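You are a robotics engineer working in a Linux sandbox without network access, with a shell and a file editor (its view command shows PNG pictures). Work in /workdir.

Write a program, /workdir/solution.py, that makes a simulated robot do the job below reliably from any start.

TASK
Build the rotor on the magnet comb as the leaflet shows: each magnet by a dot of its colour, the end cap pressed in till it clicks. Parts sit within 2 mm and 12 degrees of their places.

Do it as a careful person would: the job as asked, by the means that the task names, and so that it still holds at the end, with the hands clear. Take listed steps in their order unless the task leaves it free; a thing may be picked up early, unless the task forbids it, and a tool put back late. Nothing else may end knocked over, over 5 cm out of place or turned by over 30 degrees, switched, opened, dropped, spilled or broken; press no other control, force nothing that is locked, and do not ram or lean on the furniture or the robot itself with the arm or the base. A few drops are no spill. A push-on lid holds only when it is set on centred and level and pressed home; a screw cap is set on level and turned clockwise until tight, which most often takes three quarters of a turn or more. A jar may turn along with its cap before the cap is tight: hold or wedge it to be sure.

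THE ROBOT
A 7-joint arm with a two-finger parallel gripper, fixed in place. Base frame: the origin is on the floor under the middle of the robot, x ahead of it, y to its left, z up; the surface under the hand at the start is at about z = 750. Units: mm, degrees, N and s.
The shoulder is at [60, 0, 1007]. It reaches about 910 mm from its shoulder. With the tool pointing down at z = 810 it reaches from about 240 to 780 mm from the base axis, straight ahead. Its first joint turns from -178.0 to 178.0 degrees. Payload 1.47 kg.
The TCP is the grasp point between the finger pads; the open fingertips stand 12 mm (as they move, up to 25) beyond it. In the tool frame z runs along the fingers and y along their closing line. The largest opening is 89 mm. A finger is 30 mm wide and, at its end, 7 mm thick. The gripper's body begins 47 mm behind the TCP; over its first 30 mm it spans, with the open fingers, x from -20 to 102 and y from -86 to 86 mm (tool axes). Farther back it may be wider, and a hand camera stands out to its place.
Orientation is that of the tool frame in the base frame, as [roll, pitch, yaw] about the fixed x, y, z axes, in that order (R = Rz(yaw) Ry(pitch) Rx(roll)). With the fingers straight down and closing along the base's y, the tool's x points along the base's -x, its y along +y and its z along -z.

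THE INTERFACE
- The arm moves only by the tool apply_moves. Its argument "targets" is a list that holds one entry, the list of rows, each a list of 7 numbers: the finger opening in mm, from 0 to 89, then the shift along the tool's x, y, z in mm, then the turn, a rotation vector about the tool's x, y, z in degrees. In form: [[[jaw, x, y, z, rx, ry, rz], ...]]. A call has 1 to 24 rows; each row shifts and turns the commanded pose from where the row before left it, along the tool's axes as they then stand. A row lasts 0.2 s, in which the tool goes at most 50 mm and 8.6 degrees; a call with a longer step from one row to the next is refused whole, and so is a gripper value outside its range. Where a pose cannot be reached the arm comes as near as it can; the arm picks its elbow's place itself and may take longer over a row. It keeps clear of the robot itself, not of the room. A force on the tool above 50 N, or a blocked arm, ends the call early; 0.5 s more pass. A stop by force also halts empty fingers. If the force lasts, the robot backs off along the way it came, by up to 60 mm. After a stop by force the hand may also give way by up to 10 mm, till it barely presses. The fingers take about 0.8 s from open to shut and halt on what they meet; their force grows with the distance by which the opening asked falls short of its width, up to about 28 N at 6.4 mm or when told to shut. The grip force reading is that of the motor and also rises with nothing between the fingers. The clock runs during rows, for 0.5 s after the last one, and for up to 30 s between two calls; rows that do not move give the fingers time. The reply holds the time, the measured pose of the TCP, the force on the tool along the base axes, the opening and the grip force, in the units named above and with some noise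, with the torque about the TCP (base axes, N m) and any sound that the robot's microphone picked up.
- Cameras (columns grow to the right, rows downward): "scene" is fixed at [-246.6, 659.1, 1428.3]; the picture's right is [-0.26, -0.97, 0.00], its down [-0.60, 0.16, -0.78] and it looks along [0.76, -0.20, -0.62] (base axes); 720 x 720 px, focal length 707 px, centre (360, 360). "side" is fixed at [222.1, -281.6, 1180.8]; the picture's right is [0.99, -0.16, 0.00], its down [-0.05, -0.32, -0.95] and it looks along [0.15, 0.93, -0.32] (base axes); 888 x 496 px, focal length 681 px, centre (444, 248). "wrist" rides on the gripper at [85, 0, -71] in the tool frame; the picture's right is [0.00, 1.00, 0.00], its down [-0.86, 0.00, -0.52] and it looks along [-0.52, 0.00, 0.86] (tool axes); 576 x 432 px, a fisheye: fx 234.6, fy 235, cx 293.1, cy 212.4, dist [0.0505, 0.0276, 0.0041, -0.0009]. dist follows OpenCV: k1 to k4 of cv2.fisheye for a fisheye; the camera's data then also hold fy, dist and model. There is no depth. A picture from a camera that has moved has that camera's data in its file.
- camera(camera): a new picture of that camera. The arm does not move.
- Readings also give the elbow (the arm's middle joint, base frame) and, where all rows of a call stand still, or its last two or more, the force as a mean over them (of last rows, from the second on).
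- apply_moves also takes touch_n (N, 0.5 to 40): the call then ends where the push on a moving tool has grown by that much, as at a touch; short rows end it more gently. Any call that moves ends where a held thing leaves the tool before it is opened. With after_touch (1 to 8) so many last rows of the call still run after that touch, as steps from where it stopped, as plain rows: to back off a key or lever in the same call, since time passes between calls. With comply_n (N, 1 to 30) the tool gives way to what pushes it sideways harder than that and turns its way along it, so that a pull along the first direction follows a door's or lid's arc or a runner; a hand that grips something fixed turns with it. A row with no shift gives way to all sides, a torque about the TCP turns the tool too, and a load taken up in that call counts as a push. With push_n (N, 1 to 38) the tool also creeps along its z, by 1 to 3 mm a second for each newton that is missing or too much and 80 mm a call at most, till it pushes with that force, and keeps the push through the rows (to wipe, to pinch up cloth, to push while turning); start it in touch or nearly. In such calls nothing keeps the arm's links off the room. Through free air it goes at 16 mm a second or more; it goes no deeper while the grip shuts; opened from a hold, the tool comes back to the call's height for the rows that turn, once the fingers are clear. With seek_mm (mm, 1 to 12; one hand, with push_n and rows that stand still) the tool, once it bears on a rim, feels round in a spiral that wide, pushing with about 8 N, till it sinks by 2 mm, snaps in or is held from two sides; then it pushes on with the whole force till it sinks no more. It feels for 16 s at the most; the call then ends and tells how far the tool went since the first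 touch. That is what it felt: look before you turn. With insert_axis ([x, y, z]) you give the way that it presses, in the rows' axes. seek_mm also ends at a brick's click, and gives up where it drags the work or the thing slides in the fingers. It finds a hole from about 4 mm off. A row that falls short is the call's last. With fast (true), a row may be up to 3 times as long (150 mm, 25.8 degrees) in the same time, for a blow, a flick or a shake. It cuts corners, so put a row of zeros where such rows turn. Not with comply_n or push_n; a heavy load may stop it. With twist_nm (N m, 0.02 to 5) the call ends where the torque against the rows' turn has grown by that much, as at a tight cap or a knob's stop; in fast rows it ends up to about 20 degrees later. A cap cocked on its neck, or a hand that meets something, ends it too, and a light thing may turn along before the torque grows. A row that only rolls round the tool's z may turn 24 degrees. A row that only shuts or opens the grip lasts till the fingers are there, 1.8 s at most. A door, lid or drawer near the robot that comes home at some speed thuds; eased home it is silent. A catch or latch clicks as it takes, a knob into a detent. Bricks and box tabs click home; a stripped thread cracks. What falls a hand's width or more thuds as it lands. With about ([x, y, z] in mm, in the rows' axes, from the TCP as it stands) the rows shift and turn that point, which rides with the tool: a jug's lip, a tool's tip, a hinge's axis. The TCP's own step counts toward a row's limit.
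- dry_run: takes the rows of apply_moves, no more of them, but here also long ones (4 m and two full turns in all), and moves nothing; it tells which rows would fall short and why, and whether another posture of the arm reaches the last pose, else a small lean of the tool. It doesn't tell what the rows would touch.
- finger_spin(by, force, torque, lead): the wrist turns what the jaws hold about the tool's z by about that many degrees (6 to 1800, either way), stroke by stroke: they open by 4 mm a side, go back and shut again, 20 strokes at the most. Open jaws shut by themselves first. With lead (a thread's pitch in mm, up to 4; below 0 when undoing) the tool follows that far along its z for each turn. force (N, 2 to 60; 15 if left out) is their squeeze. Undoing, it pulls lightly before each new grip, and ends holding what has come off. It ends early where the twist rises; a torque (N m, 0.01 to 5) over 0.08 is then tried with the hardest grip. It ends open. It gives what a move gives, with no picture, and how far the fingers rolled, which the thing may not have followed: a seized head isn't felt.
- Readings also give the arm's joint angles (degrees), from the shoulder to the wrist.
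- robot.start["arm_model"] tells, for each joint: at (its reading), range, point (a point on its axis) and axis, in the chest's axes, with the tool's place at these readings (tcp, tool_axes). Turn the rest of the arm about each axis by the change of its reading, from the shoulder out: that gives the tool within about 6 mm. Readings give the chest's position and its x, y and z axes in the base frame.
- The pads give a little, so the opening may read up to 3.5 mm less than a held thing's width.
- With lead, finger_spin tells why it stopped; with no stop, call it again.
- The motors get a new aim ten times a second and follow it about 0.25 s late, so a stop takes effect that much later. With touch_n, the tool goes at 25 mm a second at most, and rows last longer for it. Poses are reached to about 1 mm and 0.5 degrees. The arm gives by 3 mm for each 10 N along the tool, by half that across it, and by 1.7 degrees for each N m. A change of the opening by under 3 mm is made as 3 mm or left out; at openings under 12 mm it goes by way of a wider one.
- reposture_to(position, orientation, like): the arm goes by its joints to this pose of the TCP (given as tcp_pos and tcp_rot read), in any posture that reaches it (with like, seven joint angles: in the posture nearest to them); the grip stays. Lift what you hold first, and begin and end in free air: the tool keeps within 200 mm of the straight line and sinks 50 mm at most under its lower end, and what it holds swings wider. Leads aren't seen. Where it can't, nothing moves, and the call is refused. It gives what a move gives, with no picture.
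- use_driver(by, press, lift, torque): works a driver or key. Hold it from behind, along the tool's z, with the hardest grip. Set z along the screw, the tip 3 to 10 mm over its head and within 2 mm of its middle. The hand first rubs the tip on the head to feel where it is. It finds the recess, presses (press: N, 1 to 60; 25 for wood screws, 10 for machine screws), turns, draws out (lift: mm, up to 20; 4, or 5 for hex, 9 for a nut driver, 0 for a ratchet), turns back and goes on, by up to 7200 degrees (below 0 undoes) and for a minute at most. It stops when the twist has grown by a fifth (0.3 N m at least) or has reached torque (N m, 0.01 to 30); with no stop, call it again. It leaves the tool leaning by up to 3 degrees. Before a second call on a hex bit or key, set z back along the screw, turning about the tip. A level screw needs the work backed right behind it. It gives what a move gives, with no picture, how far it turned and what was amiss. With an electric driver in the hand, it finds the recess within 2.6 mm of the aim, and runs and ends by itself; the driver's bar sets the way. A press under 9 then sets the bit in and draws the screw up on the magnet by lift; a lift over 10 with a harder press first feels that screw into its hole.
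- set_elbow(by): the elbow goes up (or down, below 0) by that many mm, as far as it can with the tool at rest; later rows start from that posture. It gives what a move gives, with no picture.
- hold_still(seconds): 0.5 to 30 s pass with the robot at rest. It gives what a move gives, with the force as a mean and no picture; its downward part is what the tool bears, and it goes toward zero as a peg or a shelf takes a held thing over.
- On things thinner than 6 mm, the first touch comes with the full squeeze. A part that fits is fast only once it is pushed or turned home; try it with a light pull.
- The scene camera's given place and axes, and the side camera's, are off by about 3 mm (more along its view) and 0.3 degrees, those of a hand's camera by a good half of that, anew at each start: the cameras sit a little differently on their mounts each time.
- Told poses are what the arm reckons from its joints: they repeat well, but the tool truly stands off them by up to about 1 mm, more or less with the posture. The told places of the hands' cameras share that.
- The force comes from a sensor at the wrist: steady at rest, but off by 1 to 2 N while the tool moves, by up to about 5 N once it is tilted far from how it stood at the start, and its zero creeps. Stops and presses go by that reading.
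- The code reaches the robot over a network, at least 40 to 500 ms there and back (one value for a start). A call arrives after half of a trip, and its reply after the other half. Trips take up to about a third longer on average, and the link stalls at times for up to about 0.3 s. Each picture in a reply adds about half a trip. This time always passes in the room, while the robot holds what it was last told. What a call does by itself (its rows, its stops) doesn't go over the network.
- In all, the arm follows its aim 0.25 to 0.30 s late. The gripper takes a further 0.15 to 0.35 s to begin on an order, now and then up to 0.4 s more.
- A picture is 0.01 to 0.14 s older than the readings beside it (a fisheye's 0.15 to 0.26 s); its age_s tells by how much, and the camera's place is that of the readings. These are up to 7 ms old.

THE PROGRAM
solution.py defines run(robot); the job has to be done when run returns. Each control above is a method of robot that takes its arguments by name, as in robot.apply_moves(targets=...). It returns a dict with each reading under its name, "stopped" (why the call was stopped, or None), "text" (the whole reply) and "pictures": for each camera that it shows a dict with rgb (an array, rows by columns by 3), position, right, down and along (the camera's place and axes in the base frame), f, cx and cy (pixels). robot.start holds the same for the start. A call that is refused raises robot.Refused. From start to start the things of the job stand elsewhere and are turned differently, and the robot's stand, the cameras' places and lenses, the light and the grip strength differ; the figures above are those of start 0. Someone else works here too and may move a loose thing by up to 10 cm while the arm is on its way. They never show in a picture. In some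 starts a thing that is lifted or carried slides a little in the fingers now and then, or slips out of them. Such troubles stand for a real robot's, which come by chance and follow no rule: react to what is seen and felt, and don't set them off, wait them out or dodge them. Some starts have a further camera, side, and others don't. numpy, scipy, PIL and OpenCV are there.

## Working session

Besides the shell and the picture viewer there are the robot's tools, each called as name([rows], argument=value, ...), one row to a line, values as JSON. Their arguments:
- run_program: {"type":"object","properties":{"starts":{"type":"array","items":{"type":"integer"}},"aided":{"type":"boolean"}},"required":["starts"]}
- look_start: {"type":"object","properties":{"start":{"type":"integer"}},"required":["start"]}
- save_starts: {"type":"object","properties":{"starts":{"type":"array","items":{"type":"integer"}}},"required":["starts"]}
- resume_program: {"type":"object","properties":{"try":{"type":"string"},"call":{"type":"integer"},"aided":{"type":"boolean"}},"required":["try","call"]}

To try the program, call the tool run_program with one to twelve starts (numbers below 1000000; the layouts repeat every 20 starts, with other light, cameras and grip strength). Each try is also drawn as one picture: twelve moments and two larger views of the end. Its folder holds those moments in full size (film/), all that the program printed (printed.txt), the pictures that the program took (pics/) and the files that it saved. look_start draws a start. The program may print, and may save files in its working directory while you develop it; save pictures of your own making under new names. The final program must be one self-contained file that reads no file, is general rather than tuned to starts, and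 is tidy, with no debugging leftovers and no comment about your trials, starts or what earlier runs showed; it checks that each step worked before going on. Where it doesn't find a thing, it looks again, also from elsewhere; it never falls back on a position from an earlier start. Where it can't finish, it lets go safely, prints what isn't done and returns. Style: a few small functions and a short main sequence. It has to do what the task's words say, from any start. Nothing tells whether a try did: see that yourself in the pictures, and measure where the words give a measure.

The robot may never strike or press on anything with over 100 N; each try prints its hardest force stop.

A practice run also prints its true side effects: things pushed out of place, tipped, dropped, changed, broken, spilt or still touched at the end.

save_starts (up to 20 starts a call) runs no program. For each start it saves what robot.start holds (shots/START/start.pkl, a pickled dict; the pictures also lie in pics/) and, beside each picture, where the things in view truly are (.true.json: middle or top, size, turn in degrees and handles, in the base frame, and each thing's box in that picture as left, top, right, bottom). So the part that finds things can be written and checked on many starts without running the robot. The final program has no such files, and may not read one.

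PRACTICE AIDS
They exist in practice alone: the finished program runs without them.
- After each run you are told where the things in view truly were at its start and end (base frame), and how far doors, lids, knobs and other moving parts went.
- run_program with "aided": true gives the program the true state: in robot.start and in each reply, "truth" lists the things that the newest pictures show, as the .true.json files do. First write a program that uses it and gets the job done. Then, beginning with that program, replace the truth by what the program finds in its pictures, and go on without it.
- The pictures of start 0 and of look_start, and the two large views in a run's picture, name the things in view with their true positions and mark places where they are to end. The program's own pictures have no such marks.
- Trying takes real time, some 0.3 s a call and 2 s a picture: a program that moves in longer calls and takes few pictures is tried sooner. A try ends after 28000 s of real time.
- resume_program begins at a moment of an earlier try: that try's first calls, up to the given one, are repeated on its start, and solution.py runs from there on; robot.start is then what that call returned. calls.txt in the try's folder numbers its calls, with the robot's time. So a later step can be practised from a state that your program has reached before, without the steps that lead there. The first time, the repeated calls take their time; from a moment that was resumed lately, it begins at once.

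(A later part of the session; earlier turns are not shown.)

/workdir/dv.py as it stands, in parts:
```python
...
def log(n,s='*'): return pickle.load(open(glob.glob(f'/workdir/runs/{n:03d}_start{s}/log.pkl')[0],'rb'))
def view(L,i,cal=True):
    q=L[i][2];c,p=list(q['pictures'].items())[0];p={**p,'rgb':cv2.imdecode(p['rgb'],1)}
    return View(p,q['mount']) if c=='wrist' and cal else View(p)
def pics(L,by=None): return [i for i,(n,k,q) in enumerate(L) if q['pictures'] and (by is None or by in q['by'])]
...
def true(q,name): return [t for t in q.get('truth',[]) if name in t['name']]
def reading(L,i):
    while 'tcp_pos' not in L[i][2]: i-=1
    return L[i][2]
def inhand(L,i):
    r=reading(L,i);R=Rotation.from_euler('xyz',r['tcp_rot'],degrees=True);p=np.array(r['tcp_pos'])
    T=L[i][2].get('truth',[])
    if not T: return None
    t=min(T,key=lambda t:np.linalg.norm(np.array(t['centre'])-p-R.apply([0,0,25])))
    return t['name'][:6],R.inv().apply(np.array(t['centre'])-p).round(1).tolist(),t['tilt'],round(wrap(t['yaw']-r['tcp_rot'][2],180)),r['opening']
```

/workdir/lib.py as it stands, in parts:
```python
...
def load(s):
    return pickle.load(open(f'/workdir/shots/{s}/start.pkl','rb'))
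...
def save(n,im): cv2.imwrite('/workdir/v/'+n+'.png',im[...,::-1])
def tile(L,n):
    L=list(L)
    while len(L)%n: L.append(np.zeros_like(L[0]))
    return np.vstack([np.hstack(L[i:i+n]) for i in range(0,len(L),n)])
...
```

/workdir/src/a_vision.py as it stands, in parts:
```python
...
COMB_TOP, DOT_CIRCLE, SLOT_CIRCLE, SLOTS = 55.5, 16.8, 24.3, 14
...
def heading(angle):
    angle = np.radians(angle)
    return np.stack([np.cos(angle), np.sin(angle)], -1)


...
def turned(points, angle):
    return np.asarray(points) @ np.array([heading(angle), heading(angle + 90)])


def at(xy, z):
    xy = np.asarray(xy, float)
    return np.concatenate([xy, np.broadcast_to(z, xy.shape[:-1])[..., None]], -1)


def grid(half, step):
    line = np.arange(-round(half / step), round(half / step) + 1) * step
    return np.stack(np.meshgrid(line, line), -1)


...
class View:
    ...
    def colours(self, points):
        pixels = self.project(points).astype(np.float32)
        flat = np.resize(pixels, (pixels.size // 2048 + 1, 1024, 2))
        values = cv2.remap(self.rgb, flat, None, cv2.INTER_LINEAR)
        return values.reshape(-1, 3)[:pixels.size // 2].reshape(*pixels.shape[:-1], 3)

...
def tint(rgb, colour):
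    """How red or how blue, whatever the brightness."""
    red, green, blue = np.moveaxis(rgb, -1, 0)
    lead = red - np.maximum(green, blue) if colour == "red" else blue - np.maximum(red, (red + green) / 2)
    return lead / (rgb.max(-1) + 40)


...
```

```bash
cd /workdir; cat > t3.py <<'E'
from dv import *
for s,k in ((4,167),(1,210)):
    L=log(7,s)
    for i in range(k-4,k+4):
        n,kw,q=L[i]
        print(s,i,n,q['by'][-2:],q.get('time_s'),q.get('tcp_pos'),q.get('opening'),q.get('gripper_force'),q['stopped'])
    print(L[k-1][2]['text'][:900]); print(L[k][2]['text'][:900])
L=log(7,1)
print(true(L[212][2],'blue'))
v=view(L,212);im=cv2.resize(v.rgb.astype(np.uint8),None,fx=1.6,fy=1.6,interpolation=cv2.INTER_CUBIC);save('a',im)
E
python3 t3.py; ls runs/007_start1 runs/007_start1/film; cat runs/007_start0/printed.txt | head -70
```

```text
4 163 apply_moves ['move', 'send'] 282.6 [384.2, 220.7, 867.8] 18.2 0.1 None
4 164 apply_moves ['move', 'send'] 284.1 [384.8, 220.0, 817.0] 18.2 0.0 None
4 165 apply_moves ['move', 'send'] 286.1 [384.6, 220.3, 800.5] 18.2 0.0 None
4 166 apply_moves ['set_jaw', 'send'] 288.0 [384.7, 220.4, 800.6] 4.0 20.4 None
4 167 apply_moves ['move', 'send'] 289.5 [384.5, 219.8, 866.7] 0.0 18.1 stopped in row 5: the held thing left the tool; the commanded pose is now the measured one
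4 168 apply_moves ['move', 'send'] 290.7 [384.8, 220.1, 868.4] 0.0 17.5 None
4 169 camera ['mount_magnets', 'look'] None None None None None
4 170 apply_moves ['move', 'send'] 293.0 [404.3, 201.0, 866.9] 18.2 0.1 None
time_s: 288.0
tcp_pos: [384.7, 220.4, 800.6]
tcp_rot: [179.9, -0.1, -45.1]
wrist_force: [0.0, 0.2, 0.1]
mean force: [-0.1, 0.3, 0.1]
wrist_torque: [-0.05, -0.01, 0.0]
opening: 4.0
gripper_force: 20.4
joint angles: [37.8, 3.2, -3.6, 144.7, 0.2, 32.1, 79.2]
elbow: [116.1, 40.0, 1297.2]
joints allow a turn about the tool's z of: [90.0, -250.0]
chest position: [-0.0, -0.1, 1007.0]
chest axes: [[1.0, 0.0, 0.0], [0.0, 1.0, 0.0], [0.0, 0.0, 1.0]]
time_s: 289.5
tcp_pos: [384.5, 219.8, 866.7]
tcp_rot: [-180.0, -0.1, -45.1]
wrist_force: [0.0, 0.0, -0.7]
wrist_torque: [0.01, 0.0, -0.02]
opening: 0.0
gripper_force: 18.1
joint angles: [37.4, -6.2, -3.2, 141.7, -0.6, 44.4, 79.8]
elbow: [78.1, 10.0, 1304.0]
joints allow a turn about the tool's z of: [90.0, -260.0]
chest position: [-0.0, -0.1, 1007.0]
chest axes: [[1.0, 0.0, 0.0], [0.0, 1.0, 0.0], [0.0, 0.0, 1.0]]
stopped in row 5: the held thing left the tool; the commanded pose is now the measured one
1 206 apply_moves ['move', 'send'] 290.2 [547.6, 262.9, 868.9] 18.0 0.1 None
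1 207 apply_moves ['move', 'send'] 291.4 [547.0, 262.4, 816.7] 18.0 0.1 None
1 208 apply_moves ['move', 'send'] 293.1 [547.5, 263.3, 801.6] 18.0 0.1 None
1 209 apply_moves ['set_jaw', 'send'] 294.7 [547.5, 263.3, 801.7] 4.0 25.7 None
1 210 apply_moves ['move', 'send'] 296.4 [546.8, 263.2, 868.4] 0.0 22.5 stopped in row 5: the held thing left the tool; the commanded pose is now the measured one
1 211 apply_moves ['move', 'send'] 297.4 [546.9, 263.1, 868.3] 0.0 22.6 None
1 212 camera ['mount_magnets', 'look'] None None None None None
1 213 apply_moves ['move', 'send'] 298.7 [567.7, 242.7, 868.7] 18.0 0.0 None
time_s: 294.7
tcp_pos: [547.5, 263.3, 801.7]
tcp_rot: [180.0, 0.0, -44.8]
wrist_force: [0.1, 0.2, 0.2]
mean force: [-0.06, 0.08, 0.48]
wrist_torque: [-0.03, 0.02, -0.01]
opening: 4.0
gripper_force: 25.7
joint angles: [55.9, 32.1, -30.7, 107.1, 21.8, 46.7, 58.7]
elbow: [191.1, 146.0, 1231.0]
joints allow a turn about the tool's z of: [140.0, -280.0]
chest position: [0.2, -0.0, 1007.0]
chest axes: [[1.0, 0.0, 0.0], [0.0, 1.0, 0.0], [0.0, 0.0, 1.0]]
time_s: 296.4
tcp_pos: [546.8, 263.2, 868.4]
tcp_rot: [180.0, 0.0, -44.8]
wrist_force: [-0.2, 0.4, 0.3]
wrist_torque: [-0.05, -0.01, -0.01]
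opening: 0.0
gripper_force: 22.5
joint angles: [57.7, 25.5, -33.3, 104.8, 16.8, 54.7, 62.0]
elbow: [172.8, 125.1, 1252.9]
joints allow a turn about the tool's z of: [140.0, -250.0]
chest position: [0.2, -0.0, 1007.0]
chest axes: [[1.0, 0.0, 0.0], [0.0, 1.0, 0.0], [0.0, 0.0, 1.0]]
stopped in row 5: the held thing left the tool; the commanded pose is now the measured one
[{'name': 'blue magnet blank', 'centre': [512.0, 427.0, 790.0], 'size': [8.0, 4.0, 32.0], 'yaw': -45.0, 'tilt': 0, 'foot_top_z': [774.0, 806.0]}, {'name': 'blue magnet blank', 'centre': [492.0, 434.0, 790.0], 'size': [8.0, 4.0, 32.0], 'yaw': 6.0, 'tilt': 0, 'foot_top_z': [774.0, 806.0]}, {'name': 'blue magnet blank', 'centre': [475.0, 423.0, 790.0], 'size': [8.0, 4.0, 32.0], 'yaw': 59.0, 'tilt': 0, 'foot_top_z': [774.0, 806.0]}, {'name': 'blue magnet blank', 'centre': [472.0, 402.0, 790.0], 'size': [8.0, 4.0, 32.0], 'yaw': -72.0, 'tilt': 0, 'foot_top_z': [774.0, 806.0]}, {'name': 'blue magnet blank', 'centre': [578.0, 297.0, 752.0], 'size': [8.0, 4.0, 32.0], 'yaw': -43.0, 'tilt': 90, 'foot_top_z': [750.0, 754.0]}, {'name': 'blue magnet blank', 'centre': [567.0, 242.0, 772.0], 'size': [8.0, 4.0, 32.0], 'yaw': -45.0, 'tilt': 0, 'foot_top_z': [756.0, 788.0]}, {'name': 'blue magnet blank', 'centre': [587.0, 222.0, 772.0], 'size': [8.0, 4.0, 32.0], 'yaw': -45.0, 'tilt': 0, 'foot_top_z': [756.0, 788.0]}]
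runs/007_start1:
calls.txt
film
film.png
log.pkl
pics
printed.txt
solution.py

runs/007_start1/film:
00_0s.png
01_24s.png
02_47s.png
03_69s.png
04_91s.png
05_115s.png
06_136s.png
07_171s.png
08_212s.png
09_267s.png
10_314s.png
11_383s.png
[26] cal [ 4.5993e+02  5.1670e+02  1.9440e+01  8.4000e-01  2.1700e+00 -1.3000e+00
 -6.0000e-02  2.1000e-01 -1.5000e-01] 0.15 8 749.9
[29] spot ring 0.85 [319.93 694.7 ]
[31] fit ring 0.61 [319.   694.89]
[31] grasp -100 10 [318.52 692.15 791.66] 0.0
[35] again [-0.4  -0.08] 0.75
[43] ring sunk to 23.43
[49] tray [274.86 571.23] 315.1 [0.29 0.21 0.23 0.37 0.36 0.38 0.36]
[60] slot 19 True True 43.5 [-0.08 -0.   -0.  ] [0.0, -0.2, -0.1]
[74] slot 71 True True 43.6 [ 0.27 -0.    0.2 ] [0.2, 0.0, -0.2]
[88] slot 122 True True 43.1 [-0.09 -0.   -0.2 ] [-0.1, 0.0, 0.1]
[102] slot 174 True True 43.1 [ 0.12 -0.   -0.2 ] [0.0, -0.1, 0.1]
[116] slot 225 True True 43.6 [ 0.05 -0.    0.2 ] [0.5, -0.2, -0.3]
[130] slot 277 True True 43.1 [-0.37 -0.    0.3 ] [0.1, 0.1, -0.1]
[144] slot 328 True True 43.3 [ 0.05 -0.    0.3 ] [0.0, 0.1, 0.1]
[149] tray [513.33 333.87] 313.95 [0.04 0.01 0.04 0.25 0.05 0.12 0.18]
[160] slot 45 True False 55.9 [-0.67 -0.   -0.2 ] [-0.3, -0.3, 0.1]
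[174] slot 97 True False 56.1 [ 0.31 -0.   -0.1 ] [-0.1, -1.2, 0.3]
[188] slot 148 True False 56.0 [ 0.32 -0.    0.3 ] [0.7, -0.3, 0.2]
[202] slot 199 True False 56.1 [ 0.25 -0.    0.3 ] [0.2, 0.1, 0.5]
[216] slot 251 True False 56.1 [-0.08 -0.    0.5 ] [-0.3, -0.3, 0.7]
[230] slot 302 True False 56.0 [-0.15 -0.    0.3 ] [0.0, 0.1, 0.8]
[244] slot 354 True False 55.9 [ 0.07 -0.    0.1 ] [0.0, 0.7, 0.4]
[251] spot cap 1.0 [625.93 404.7 ]
[253] fit cap 0.99 [628.41 401.95]
[253] grasp -280 0 [628.41 401.95 787.9 ] 11.72
[257] again [-0.08 -1.44] 0.53
Traceback (most recent call last):
  File "solution.py", line 702, in run
    _run(_Rec(robot))
    ~~~~^^^^^^^^^^^^^
  File "solution.py", line 667, in run
    mount_cap(arm, station)
    ~~~~~~~~~^^^^^^^^^^^^^^
  File "solution.py", line 599, in mount_cap
    arm.go(over + [0, 0, CAP_SEAT + 10])
    ~~~~~~^^^^^^^^^^^^^^^^^^^^^^^^^^^^^^
  File "solution.py", line 356, in go
    raise Unfinished(f"the hand does not get to {np.round(position)}")
<run_path>.Unfinished: the hand does not get to [460. 517. 855.]

real 410
```

View /workdir/v/a.png

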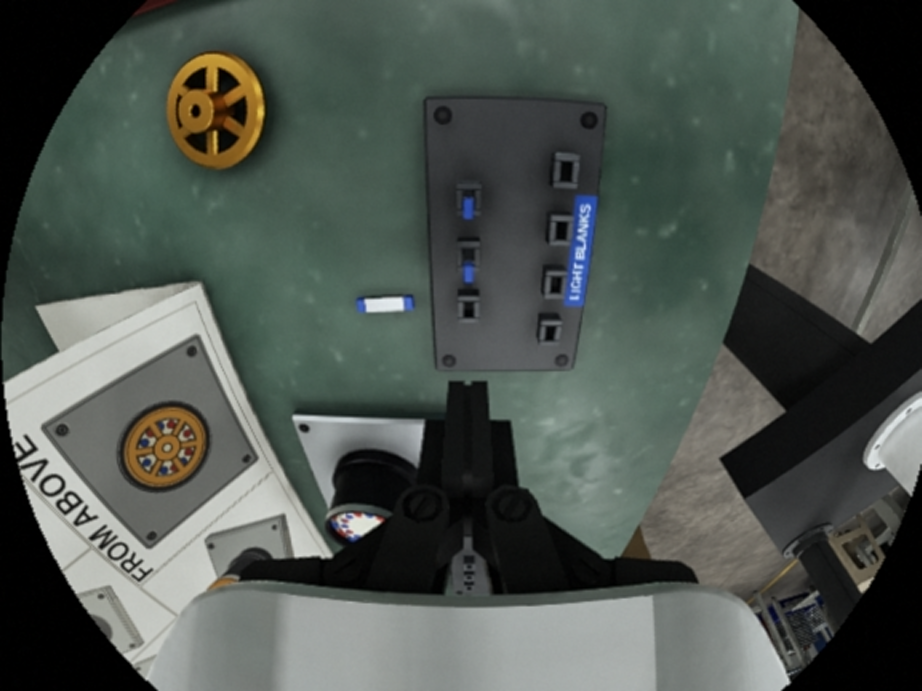

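View /workdir/runs/007_start1/film.png

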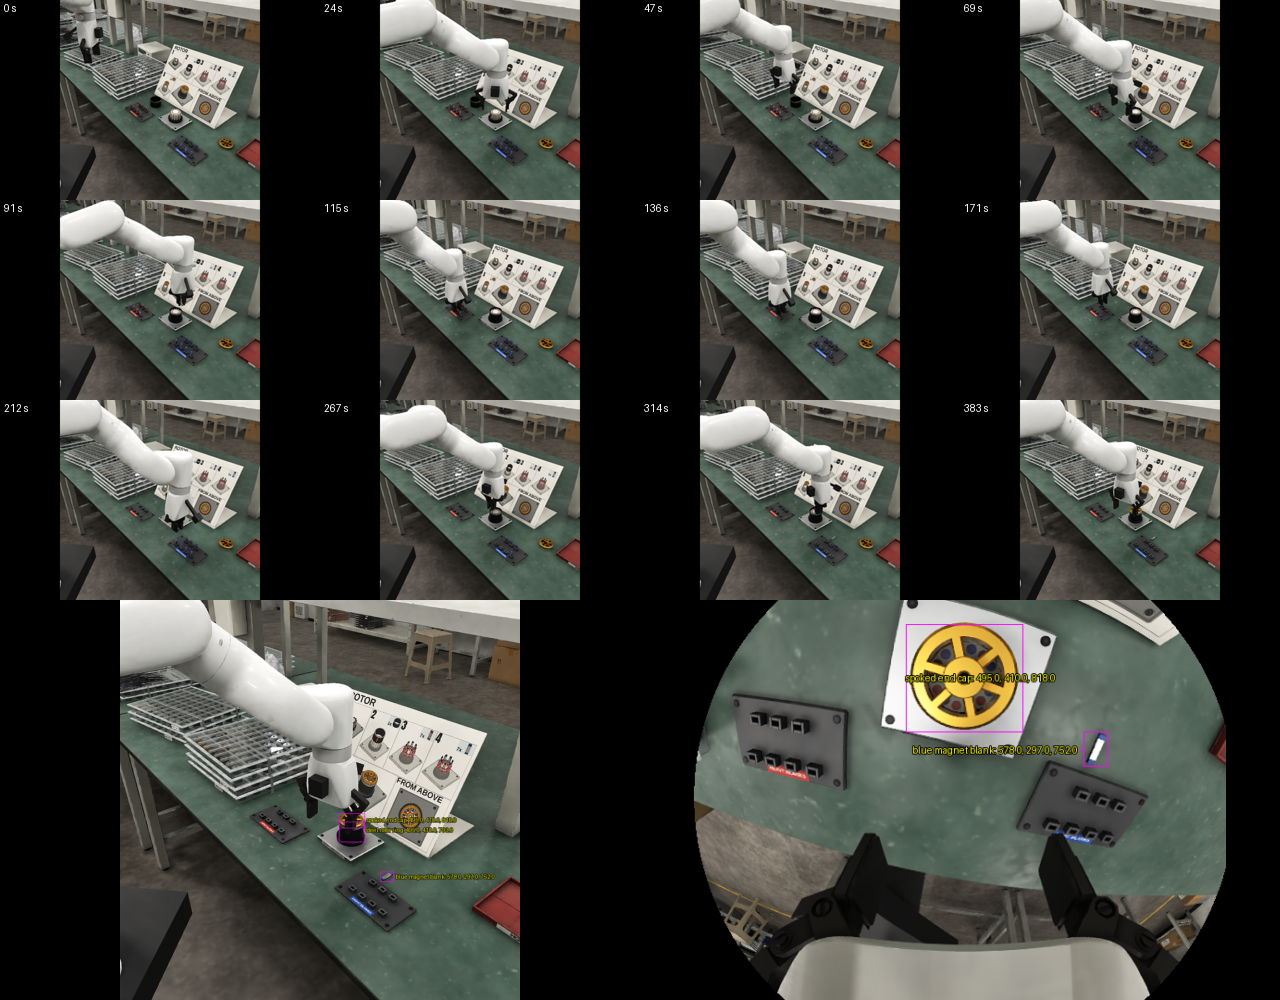

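```bash
cd /workdir; ls v | head -80; cat lf.py; python3 - <<'E'
from dv import *
import pickle
st=pickle.load(open('shots/1/start.pkl','rb'))
print(st.keys()); print(st['arm_model']); print(st['text'])
E
```

```text
a.png
b.png
scene0.png
scene1.png
scene2.png
scene3.png
scene4.png
from lib import *
L=pickle.load(open('runs/003_start3/log.pkl','rb'));D={n:r['pictures'].get('wrist') for n,r in L}
def ray(p,uv):
    uv=np.array(uv,float)
    if p.get('model')=='fisheye':
        K=np.array([[p['f'],0,p['cx']],[0,p['fy'],p['cy']],[0,0,1]]);xy=cv2.fisheye.undistortPoints(uv.reshape(1,1,2),K,p['dist']).ravel()
    else: xy=(uv-[p['cx'],p['cy']])/p['f']
    d=xy[0]*p['right']+xy[1]*p['down']+p['along'];return d/np.linalg.norm(d)
def tri(A):
    M=0;b=0
    for p,uv in A:
        d=ray(p,uv);P=np.eye(3)-np.outer(d,d);M=M+P;b=b+P@p['position']
    return np.linalg.solve(M,b)
sc=load(3)['pictures']['scene'];f=lambda x,y:(330+x/3.5,y/3.5)
u=np.array([1,-1,0])/2**.5;v=np.array([1,1,0])/2**.5;c=np.array([352.8,410.3,750])
P=[tri([(sc,f(805,1095)),(D['high'],(263,266)),(D['c900'],(255,321)),(D['c870c'],(247,319))]),
 tri([(sc,f(897,1420)),(D['high'],(215,226)),(D['c870c'],(180,254))]),
 tri([(sc,f(63,662)),(D['high'],(448,236)),(D['c870c'],(498,262))])]
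for X in P: print(((X-c)@u).round(1),((X-c)@v).round(1),X[2].round(1))
up=(P[0]-P[1]);up-=u*(up@u);up/=np.linalg.norm(up);print('lean from vertical',np.degrees(np.arccos(up[2])))
r3=np.mean([t['centre'] for t in truth(3) if 'magnet' in t['name']],0)
off=P[0]-r3
T=[]
for s in [3,2,4,5,7,9,11,12,13,19]:
    t=truth(s);m=np.mean([x['centre'] for x in t if 'magnet' in x['name']],0);yaw=[x['yaw'] for x in t if 'magnet' in x['name']][0]
    R=Rot.from_euler('z',yaw+45,degrees=True)
    g=np.arange(-70,70,.4)
    X=m+R.apply(off)+g[None,:,None]*R.apply(u)-g[:,None,None]*R.apply(up)
    T.append(samp(load(s)['pictures']['scene'],X).astype(np.uint8))
save('a',tile(T,5))
dict_keys(['stopped', 'text', 'time_s', 'tcp_pos', 'tcp_rot', 'wrist_force', 'wrist_torque', 'opening', 'gripper_force', 'joint angles', 'elbow', 'chest position', 'chest axes', 'pictures', 'arm_model'])
{'at': [80.46, -8.81, 0.33, 111.95, -0.05, 76.75, -99.35], 'range': [[-175.0, 175.0], [-116.0, 118.0], [-175.0, 175.0], [-3.0, 181.0], [-175.0, 175.0], [-95.0, 178.0], [-175.0, 175.0]], 'point': [[60.0, 0.0, 0.0], [60.0, 0.0, 0.0], [52.6, -44.3, 289.5], [60.9, 7.0, 297.6], [117.0, 353.6, 295.2], [117.0, 353.6, 295.2], [129.4, 428.8, 198.3]], 'axis': [[0.0, 0.0, 1.0], [-0.9862, 0.1657, 0.0], [-0.0254, -0.151, 0.9882], [-0.9871, 0.16, -0.0009], [0.156, 0.9612, -0.2274], [-0.9871, 0.1598, -0.0017], [0.002, 0.0015, -1.0]], 'slides': [False, False, False, False, False, False, False], 'tcp': [129.7, 429.0, 48.5], 'tool_axes': [[-1.0, -0.0027, -0.002], [-0.0027, 1.0, 0.0015], [0.002, 0.0015, -1.0]]}
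time_s: 0.0
tcp_pos: [129.5, 429.0, 1055.6]
tcp_rot: [179.9, 0.1, -179.8]
wrist_force: [0.0, 0.0, 0.0]
wrist_torque: [0.0, 0.0, 0.0]
opening: 88.7
gripper_force: 0.1
joint angles: [80.5, -8.8, 0.3, 112.0, 0.0, 76.8, -99.4]
elbow: [60.9, 7.1, 1305.0]
chest position: [0.2, -0.0, 1007.0]
chest axes: [[1.0, 0.0004, 0.0], [-0.0004, 1.0, 0.0], [0.0, 0.0, 1.0]]
```

```bash
cd /workdir; for s in 1 4 5 6 13; do echo == $s; grep -E "cap|press|HEARD|eased|ring sunk|again" runs/007_start$s/printed.txt; done; python3 - <<'E'
from dv import *
for s in (1,4):
    L=log(7,s)
    for i in pics(L,'mount_magnets'):
        r=reading(L,i)
        if 3<r['opening']<5: print(s,i,inhand(L,i))
E
```

```text
== 1
[35] again [1.34 1.64] 0.34
[43] ring sunk to 27.0
[245] spot cap 0.99 [708.57 274.76]
[247] fit cap 0.91 [710.93 274.57]
[251] again [ 0.4 -1.6] 0.48
[260] cap sunk to 62.5
[261] press [495.3, 411.2, 851.0] [-0.8, 0.95, 3.31] None False
[262] press [495.3, 411.5, 851.0] [-1.25, -1.01, 7.65] None False
[263] press [495.4, 411.6, 850.9] [-4.22, -2.56, 14.87] None False
[264] press [495.4, 412.0, 850.4] [-5.25, -3.35, 20.07] None False
[265] HEARD heard: snap
[265] press [495.0, 411.8, 848.7] [-7.54, -5.18, 26.01] None True
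[265] cap pressed to 60.1
[266] eased [495.0, 411.9, 848.7] [-1.91, -0.24, 13.71]
== 4
[35] again [-0.35  0.61] 0.53
[43] ring sunk to 23.63
[244] spot cap 1.0 [269.56 281.58]
[246] fit cap 0.91 [266.76 278.33]
[250] again [-0.27  1.2 ] 0.55
[258] cap sunk to 59.45
[259] press [353.2, 409.7, 847.0] [-0.85, 0.03, 3.03] None False
[260] press [353.0, 409.1, 845.6] [-2.85, -3.64, 9.08] None False
[261] press [353.5, 410.0, 843.5] [-1.01, -1.04, 9.42] None False
[262] press [353.4, 410.0, 843.2] [-4.24, -5.51, 20.09] None False
[263] HEARD heard: snap
[263] press [353.5, 410.0, 842.4] [-6.23, -8.68, 27.83] None True
[263] cap pressed to 55.15
[264] eased [353.5, 410.0, 842.4] [-1.71, -2.15, 13.07]
== 5
[35] again [1.92 0.05] 0.45
[43] ring sunk to 23.67
[251] spot cap 0.71 [549.04 331.62]
[253] fit cap 0.92 [550.9  328.79]
[257] again [ 1.2  -0.19] 0.5
[265] cap sunk to 57.7
[266] press [425.6, 410.2, 845.7] [-1.1, -1.23, 4.14] None False
[267] press [425.7, 410.2, 845.6] [-3.22, -3.52, 9.36] None False
[268] press [425.7, 410.2, 845.5] [-4.06, -4.02, 14.69] None False
[269] press [426.1, 410.8, 843.9] [-4.4, -4.93, 19.09] None False
[270] HEARD heard: snap
[270] press [425.7, 410.7, 843.1] [-5.6, -6.06, 25.36] None True
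[270] cap pressed to 55.0
[271] eased [425.7, 410.7, 843.1] [-0.68, -0.39, 12.85]
== 6
[35] again [ 1.79 -0.66] 0.48
[43] ring sunk to 23.75
[251] spot cap 1.0 [609.58 207.27]
[253] fit cap 0.97 [610.31 205.52]
[257] again [-0.13 -1.76] 0.46
[265] cap sunk to 57.9
[266] press [424.0, 339.7, 845.8] [-0.8, -1.22, 4.4] None False
[267] press [424.0, 339.8, 845.7] [-3.39, -3.27, 10.57] None False
[268] press [424.0, 339.8, 845.5] [-5.06, -4.73, 17.68] None False
[269] press [424.4, 339.7, 844.0] [-4.08, -3.95, 20.21] None False
[270] HEARD heard: snap
[270] press [424.1, 339.3, 842.9] [-5.89, -5.27, 26.57] None True
[270] cap pressed to 54.9
[271] eased [424.0, 339.3, 842.9] [0.35, 0.04, 11.78]
== 13
[36] again [ 1.12 -2.27] 0.46
[44] ring sunk to 23.57
[252] spot cap 0.96 [ 524.23 -380.44]
[254] fit cap 0.84 [ 524.01 -381.77]
[258] again [ 1.39 -1.25] 0.54
[266] cap sunk to 61.45
[267] press [490.6, -160.7, 849.4] [-2.34, 1.63, 3.99] None False
[268] press [490.4, -160.5, 848.2] [-4.13, 2.3, 8.33] None False
[269] press [490.7, -160.5, 844.4] [-7.03, 3.46, 14.42] None False
[270] press [491.0, -160.6, 844.0] [-4.1, 2.13, 15.54] None False
[271] HEARD heard: snap
[271] press [490.8, -160.4, 842.7] [-7.43, 3.31, 26.35] None True
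[271] cap pressed to 54.55
[272] eased [490.8, -160.4, 842.8] [0.54, 0.36, 9.74]
1 55 ('red ma', [1.0, 0.1, 30.3], 0, 0, 4.0)
1 57 ('red ma', [1.4, 0.4, 29.5], 0, 0, 4.0)
1 69 ('red ma', [0.3, 0.6, 29.6], 0, 0, 4.0)
1 71 ('red ma', [-0.4, 0.4, 29.9], 0, 0, 4.0)
1 83 ('red ma', [0.7, -0.2, 30.1], 0, 0, 4.0)
1 85 ('red ma', [-0.2, 0.9, 30.2], 0, 0, 4.0)
1 97 ('red ma', [1.4, -0.0, 30.0], 0, 0, 4.0)
1 99 ('red ma', [0.8, -0.2, 29.2], 0, 0, 4.0)
1 111 ('red ma', [1.0, 0.2, 28.9], 1, 0, 4.0)
1 113 ('red ma', [0.1, 0.5, 29.3], 0, 0, 4.0)
1 125 ('red ma', [0.8, 0.1, 28.9], 1, 0, 4.0)
1 127 ('red ma', [-0.3, 0.5, 29.3], 0, 0, 4.0)
1 139 ('red ma', [0.9, -0.2, 29.5], 0, 0, 4.0)
1 141 ('red ma', [-0.5, 0.7, 30.7], 0, 0, 4.0)
1 155 ('blue m', [1.1, 0.6, 29.6], 0, 0, 4.0)
1 157 ('blue m', [0.6, 0.4, 29.6], 0, 0, 4.0)
1 169 ('blue m', [0.5, 0.7, 29.9], 0, 0, 4.0)
1 171 ('blue m', [-0.0, 1.0, 29.5], 1, 0, 4.0)
1 183 ('blue m', [0.3, 0.4, 29.7], 0, 0, 4.0)
1 185 ('blue m', [-1.6, 0.7, 29.4], 0, 0, 4.0)
1 197 ('blue m', [0.6, 0.5, 29.7], 0, 0, 4.0)
1 199 ('blue m', [1.3, 0.0, 29.4], 0, 0, 4.0)
1 218 ('blue m', [0.5, 0.0, 29.5], 1, 0, 4.0)
1 220 ('blue m', [-0.4, 0.8, 29.5], 0, 0, 4.0)
1 232 ('blue m', [0.4, 0.8, 30.2], 0, 0, 4.0)
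1 234 ('blue m', [0.8, -0.5, 30.5], 0, 0, 4.0)
4 54 ('red ma', [-0.3, 0.1, 27.9], 0, 0, 4.0)
4 56 ('red ma', [-0.1, -0.3, 28.3], 1, 0, 4.0)
4 68 ('red ma', [-0.3, -0.3, 29.1], 0, 0, 4.0)
4 70 ('red ma', [-0.3, -0.4, 29.3], 0, 0, 4.0)
4 82 ('red ma', [-0.4, -0.2, 29.1], 0, 0, 4.0)
4 84 ('red ma', [-0.1, -0.1, 29.1], 0, 0, 4.0)
4 96 ('red ma', [-0.2, -0.8, 27.8], 0, 0, 4.0)
4 98 ('red ma', [0.6, -0.2, 27.9], 0, 0, 4.0)
4 110 ('red ma', [0.1, -0.2, 29.0], 1, 0, 4.0)
4 112 ('red ma', [-0.7, -0.2, 29.3], 0, 0, 4.0)
4 124 ('red ma', [-0.4, -0.1, 29.1], 0, 0, 4.0)
4 126 ('red ma', [-1.5, 0.1, 28.2], 0, 0, 4.0)
4 138 ('red ma', [-1.2, -0.1, 28.5], 0, 0, 4.0)
4 140 ('red ma', [-0.2, -0.2, 28.3], 0, 0, 4.0)
4 154 ('blue m', [-0.9, -0.3, 28.4], 1, 0, 4.0)
4 156 ('blue m', [-0.1, 0.1, 28.7], 0, 0, 4.0)
4 175 ('blue m', [-0.3, 0.1, 29.3], 0, 0, 4.0)
4 177 ('blue m', [-0.3, 0.2, 28.6], 0, 0, 4.0)
4 189 ('blue m', [-0.0, 0.0, 29.0], 1, 0, 4.0)
4 191 ('blue m', [-0.0, -0.3, 29.0], 1, 0, 4.0)
4 203 ('blue m', [0.0, -0.5, 28.4], 0, 0, 4.0)
4 205 ('blue m', [0.3, -0.1, 28.5], 0, 0, 4.0)
4 217 ('blue m', [-0.1, -0.1, 29.0], 0, 0, 4.0)
4 219 ('blue m', [0.2, -0.3, 28.7], 0, 0, 4.0)
4 231 ('blue m', [-0.1, -0.3, 28.8], 1, 0, 4.0)
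4 233 ('blue m', [-0.8, 0.2, 28.8], 0, 0, 4.0)
```

```bash
cd /workdir; cat > t3.py <<'E'
from dv import *
T=[]
for s in (0,1,4,5,6,13):
    L=log(7,s)
    i=[k for k in pics(L,'look_down_on') if L[k][2]['by'][-3]=='run' or 'mount_magnets' in L[k][2]['by'] or 'mount_ring' in L[k][2]['by'] and 'take_part' not in L[k][2]['by']]
    print(s,[(k,L[k][2]['by'][-3]) for k in i])
    for k in i:
        if L[k][2]['by'][-3]=='mount_magnets': continue
        v=view(L,k);st=L[k][2]['station']
        im=v.colours(at(st['centre']+grid(36,.2),st['bench']+56))
        T.append(cv2.resize((255*(im/255)**.7).astype(np.uint8),(300,300),interpolation=cv2.INTER_AREA))
save('a',tile(T,4))
E
python3 t3.py
```

```text
0 [(46, 'mount_ring'), (48, 'mount_magnets'), (148, 'mount_magnets'), (248, 'run')]
1 [(47, 'mount_ring'), (49, 'mount_magnets'), (149, 'mount_magnets'), (242, 'run')]
4 [(46, 'mount_ring'), (48, 'mount_magnets'), (148, 'mount_magnets'), (241, 'run')]
5 [(46, 'mount_ring'), (48, 'mount_magnets'), (148, 'mount_magnets'), (248, 'run')]
6 [(46, 'mount_ring'), (48, 'mount_magnets'), (148, 'mount_magnets'), (248, 'run')]
13 [(47, 'mount_ring'), (49, 'mount_magnets'), (149, 'mount_magnets'), (249, 'run')]
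```

View /workdir/v/a.png

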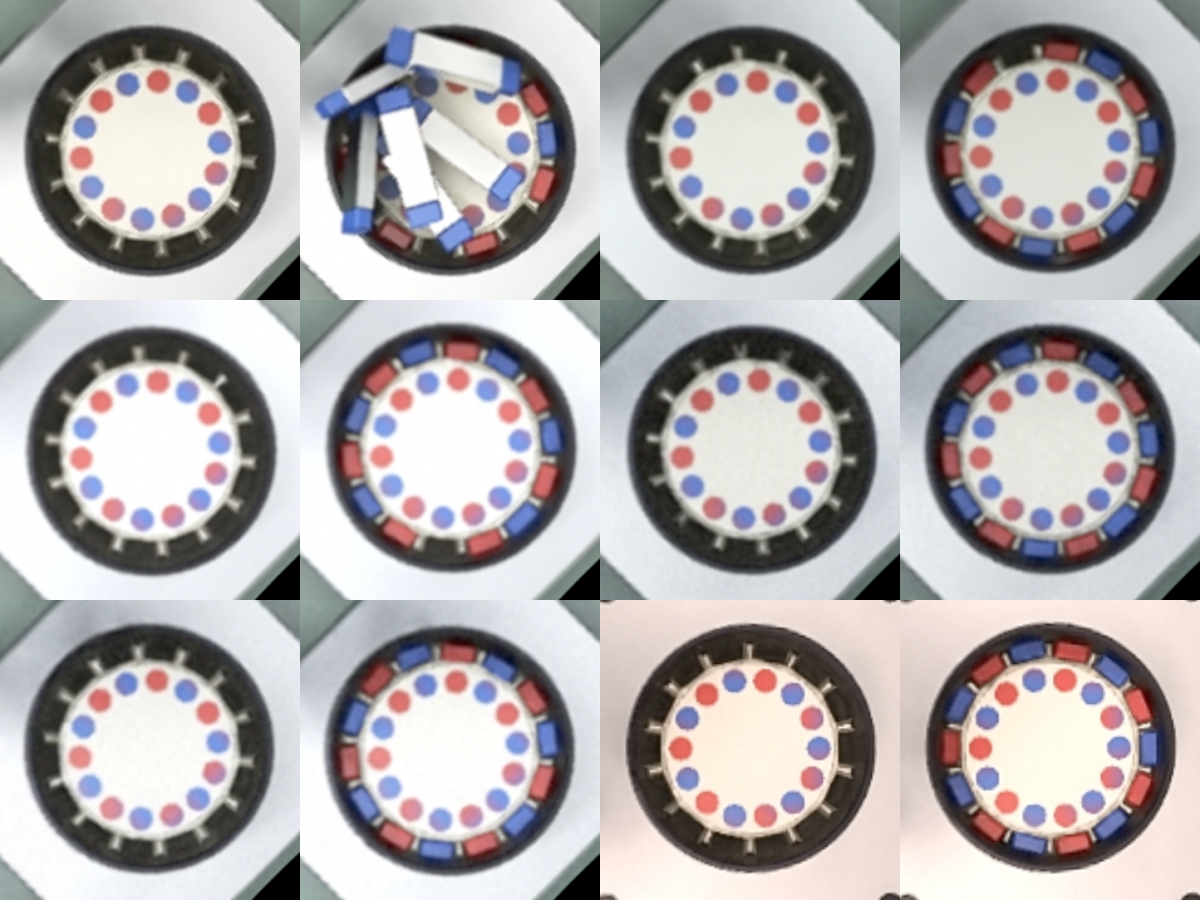

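```bash
cd /workdir; cat > t3.py <<'E'
from dv import *
import time
T=[]
for s in (0,1,4,5,6,13):
    L=log(7,s)
    for k in pics(L,'look_down_on'):
        by=L[k][2]['by'][-3];v=view(L,k);st=L[k][2].get('station')
        if by in('run','mount_ring'):
            a=st['first_red']+np.arange(14)*360/14
            P=st['centre']+SLOT_CIRCLE*heading(a[:,None]+np.linspace(-5,5,5))
            rgb=v.colours(at(P,st['bench']+56)).mean(1)
            print(s,by,tint(rgb[::2],'red').round(2),tint(rgb[1::2],'blue').round(2))
        if by=='mount_magnets':
            col='red' if k<100 else 'blue'
            c,a=st['trays'][col]
            im=v.colours(at(c+turned(grid(75,.4),a),st['bench']+38))
            T.append(cv2.resize((255*(im/255)**.7).astype(np.uint8),(300,300),interpolation=cv2.INTER_AREA))
save('a',tile(T,4))
E
python3 t3.py
```

```text
0 mount_ring [0.02 0.02 0.01 0.01 0.02 0.01 0.02] [-0.09 -0.1  -0.08 -0.09 -0.09 -0.09 -0.08]
0 run [ 0.49  0.45  0.32  0.04 -0.02 -0.01  0.46] [-0.1   0.09  0.08  0.31  0.05  0.23  0.41]
1 mount_ring [ 0.    0.01 -0.    0.   -0.    0.01 -0.  ] [-0.06 -0.08 -0.06 -0.05 -0.05 -0.06 -0.07]
1 run [0.48 0.44 0.42 0.39 0.47 0.46 0.46] [ 0.41  0.37  0.37  0.37 -0.05  0.41  0.42]
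4 mount_ring [0.01 0.01 0.01 0.01 0.01 0.01 0.02] [-0.06 -0.06 -0.06 -0.06 -0.06 -0.05 -0.06]
4 run [0.51 0.5  0.44 0.46 0.49 0.46 0.5 ] [ 0.45 -0.06  0.4   0.38  0.44  0.44  0.46]
5 mount_ring [-0.    0.    0.01  0.01 -0.01 -0.02 -0.  ] [-0.04 -0.06 -0.05 -0.03 -0.05 -0.04 -0.05]
5 run [0.48 0.45 0.44 0.44 0.45 0.44 0.4 ] [0.46 0.42 0.42 0.42 0.42 0.41 0.44]
6 mount_ring [ 0.    0.01 -0.    0.   -0.01  0.    0.  ] [-0.05 -0.05 -0.06 -0.05 -0.03 -0.05 -0.05]
6 run [0.46 0.47 0.44 0.41 0.5  0.46 0.45] [0.44 0.41 0.4  0.42 0.45 0.41 0.44]
13 mount_ring [0.08 0.07 0.07 0.07 0.07 0.07 0.08] [-0.16 -0.15 -0.14 -0.13 -0.13 -0.15 -0.15]
13 run [0.54 0.47 0.48 0.54 0.55 0.58 0.57] [0.34 0.3  0.34 0.4  0.4  0.41 0.41]
```

View /workdir/v/a.png

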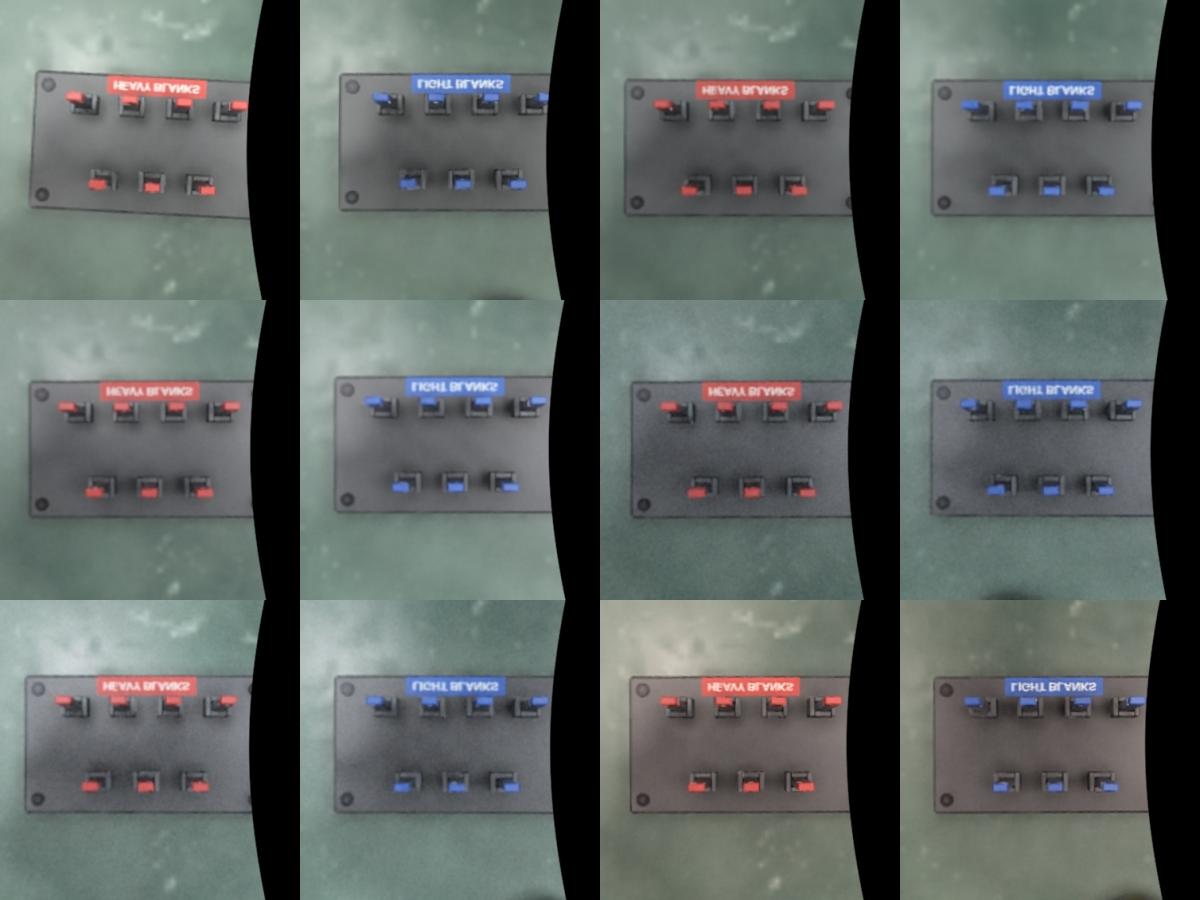

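```bash
cd /workdir; python3 - <<'E'
from dv import *
L=log(7,0)
for n,k,q in L[-5:]:
    print(n,q['stopped'],q.get('tcp_pos'),q.get('wrist_force'))
print(set(q['stopped'] for n,k,q in L))
L=log(7,1)
for n,k,q in L:
    if 'heard' in q['text']: print([x for x in q if x not in('text','truth','station','mount','by','pictures')],q.get('heard'))
E
grep -rl dry_run runs/*/solution.py; grep -h -A6 -i "dry" runs/00[2-5]*/printed.txt | head -30; tail -5 runs/007_start1/calls.txt; sed -n 205,216p runs/007_start1/calls.txt | cut -c1-200
```

```text
apply_moves None [466.7, 512.7, 867.3] [-0.1, 0.0, -0.6]
apply_moves None [459.9, 517.7, 868.1] [0.0, 0.1, -0.3]
apply_moves None [460.2, 518.1, 856.7] [1.0, 2.2, 2.9]
apply_moves None [460.3, 517.8, 856.7] [1.3, 3.4, 4.1]
apply_moves None [460.5, 517.1, 856.9] [1.9, 4.6, 6.0]
{None, "stopped in row 6: the force on the tool changed by as much as was asked; the commanded pose now lies on the row's line, as far along as the tool got", "stopped in row 12: the force on the tool changed by as much as was asked; the commanded pose now lies on the row's line, as far along as the tool got", "stopped in row 5: the force on the tool changed by as much as was asked; the commanded pose now lies on the row's line, as far along as the tool got"}
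['stopped', 'time_s', 'tcp_pos', 'tcp_rot', 'wrist_force', 'mean force', 'wrist_torque', 'opening', 'gripper_force', 'joint angles', 'elbow', "joints allow a turn about the tool's z of", 'chest position', 'chest axes', 'heard'] snap
267 378.7 s apply_moves
268 379.7 s apply_moves
269 380.7 s apply_moves
270 382.5 s apply_moves
271 382.6 s camera
205 288.4 s apply_moves
206 288.4 s camera
207 290.2 s apply_moves
208 291.4 s apply_moves
209 293.1 s apply_moves
210 294.7 s apply_moves
211 296.4 s apply_moves
212 297.4 s apply_moves
213 297.5 s camera
214 298.7 s apply_moves
215 299.9 s apply_moves
216 301.7 s apply_moves
```

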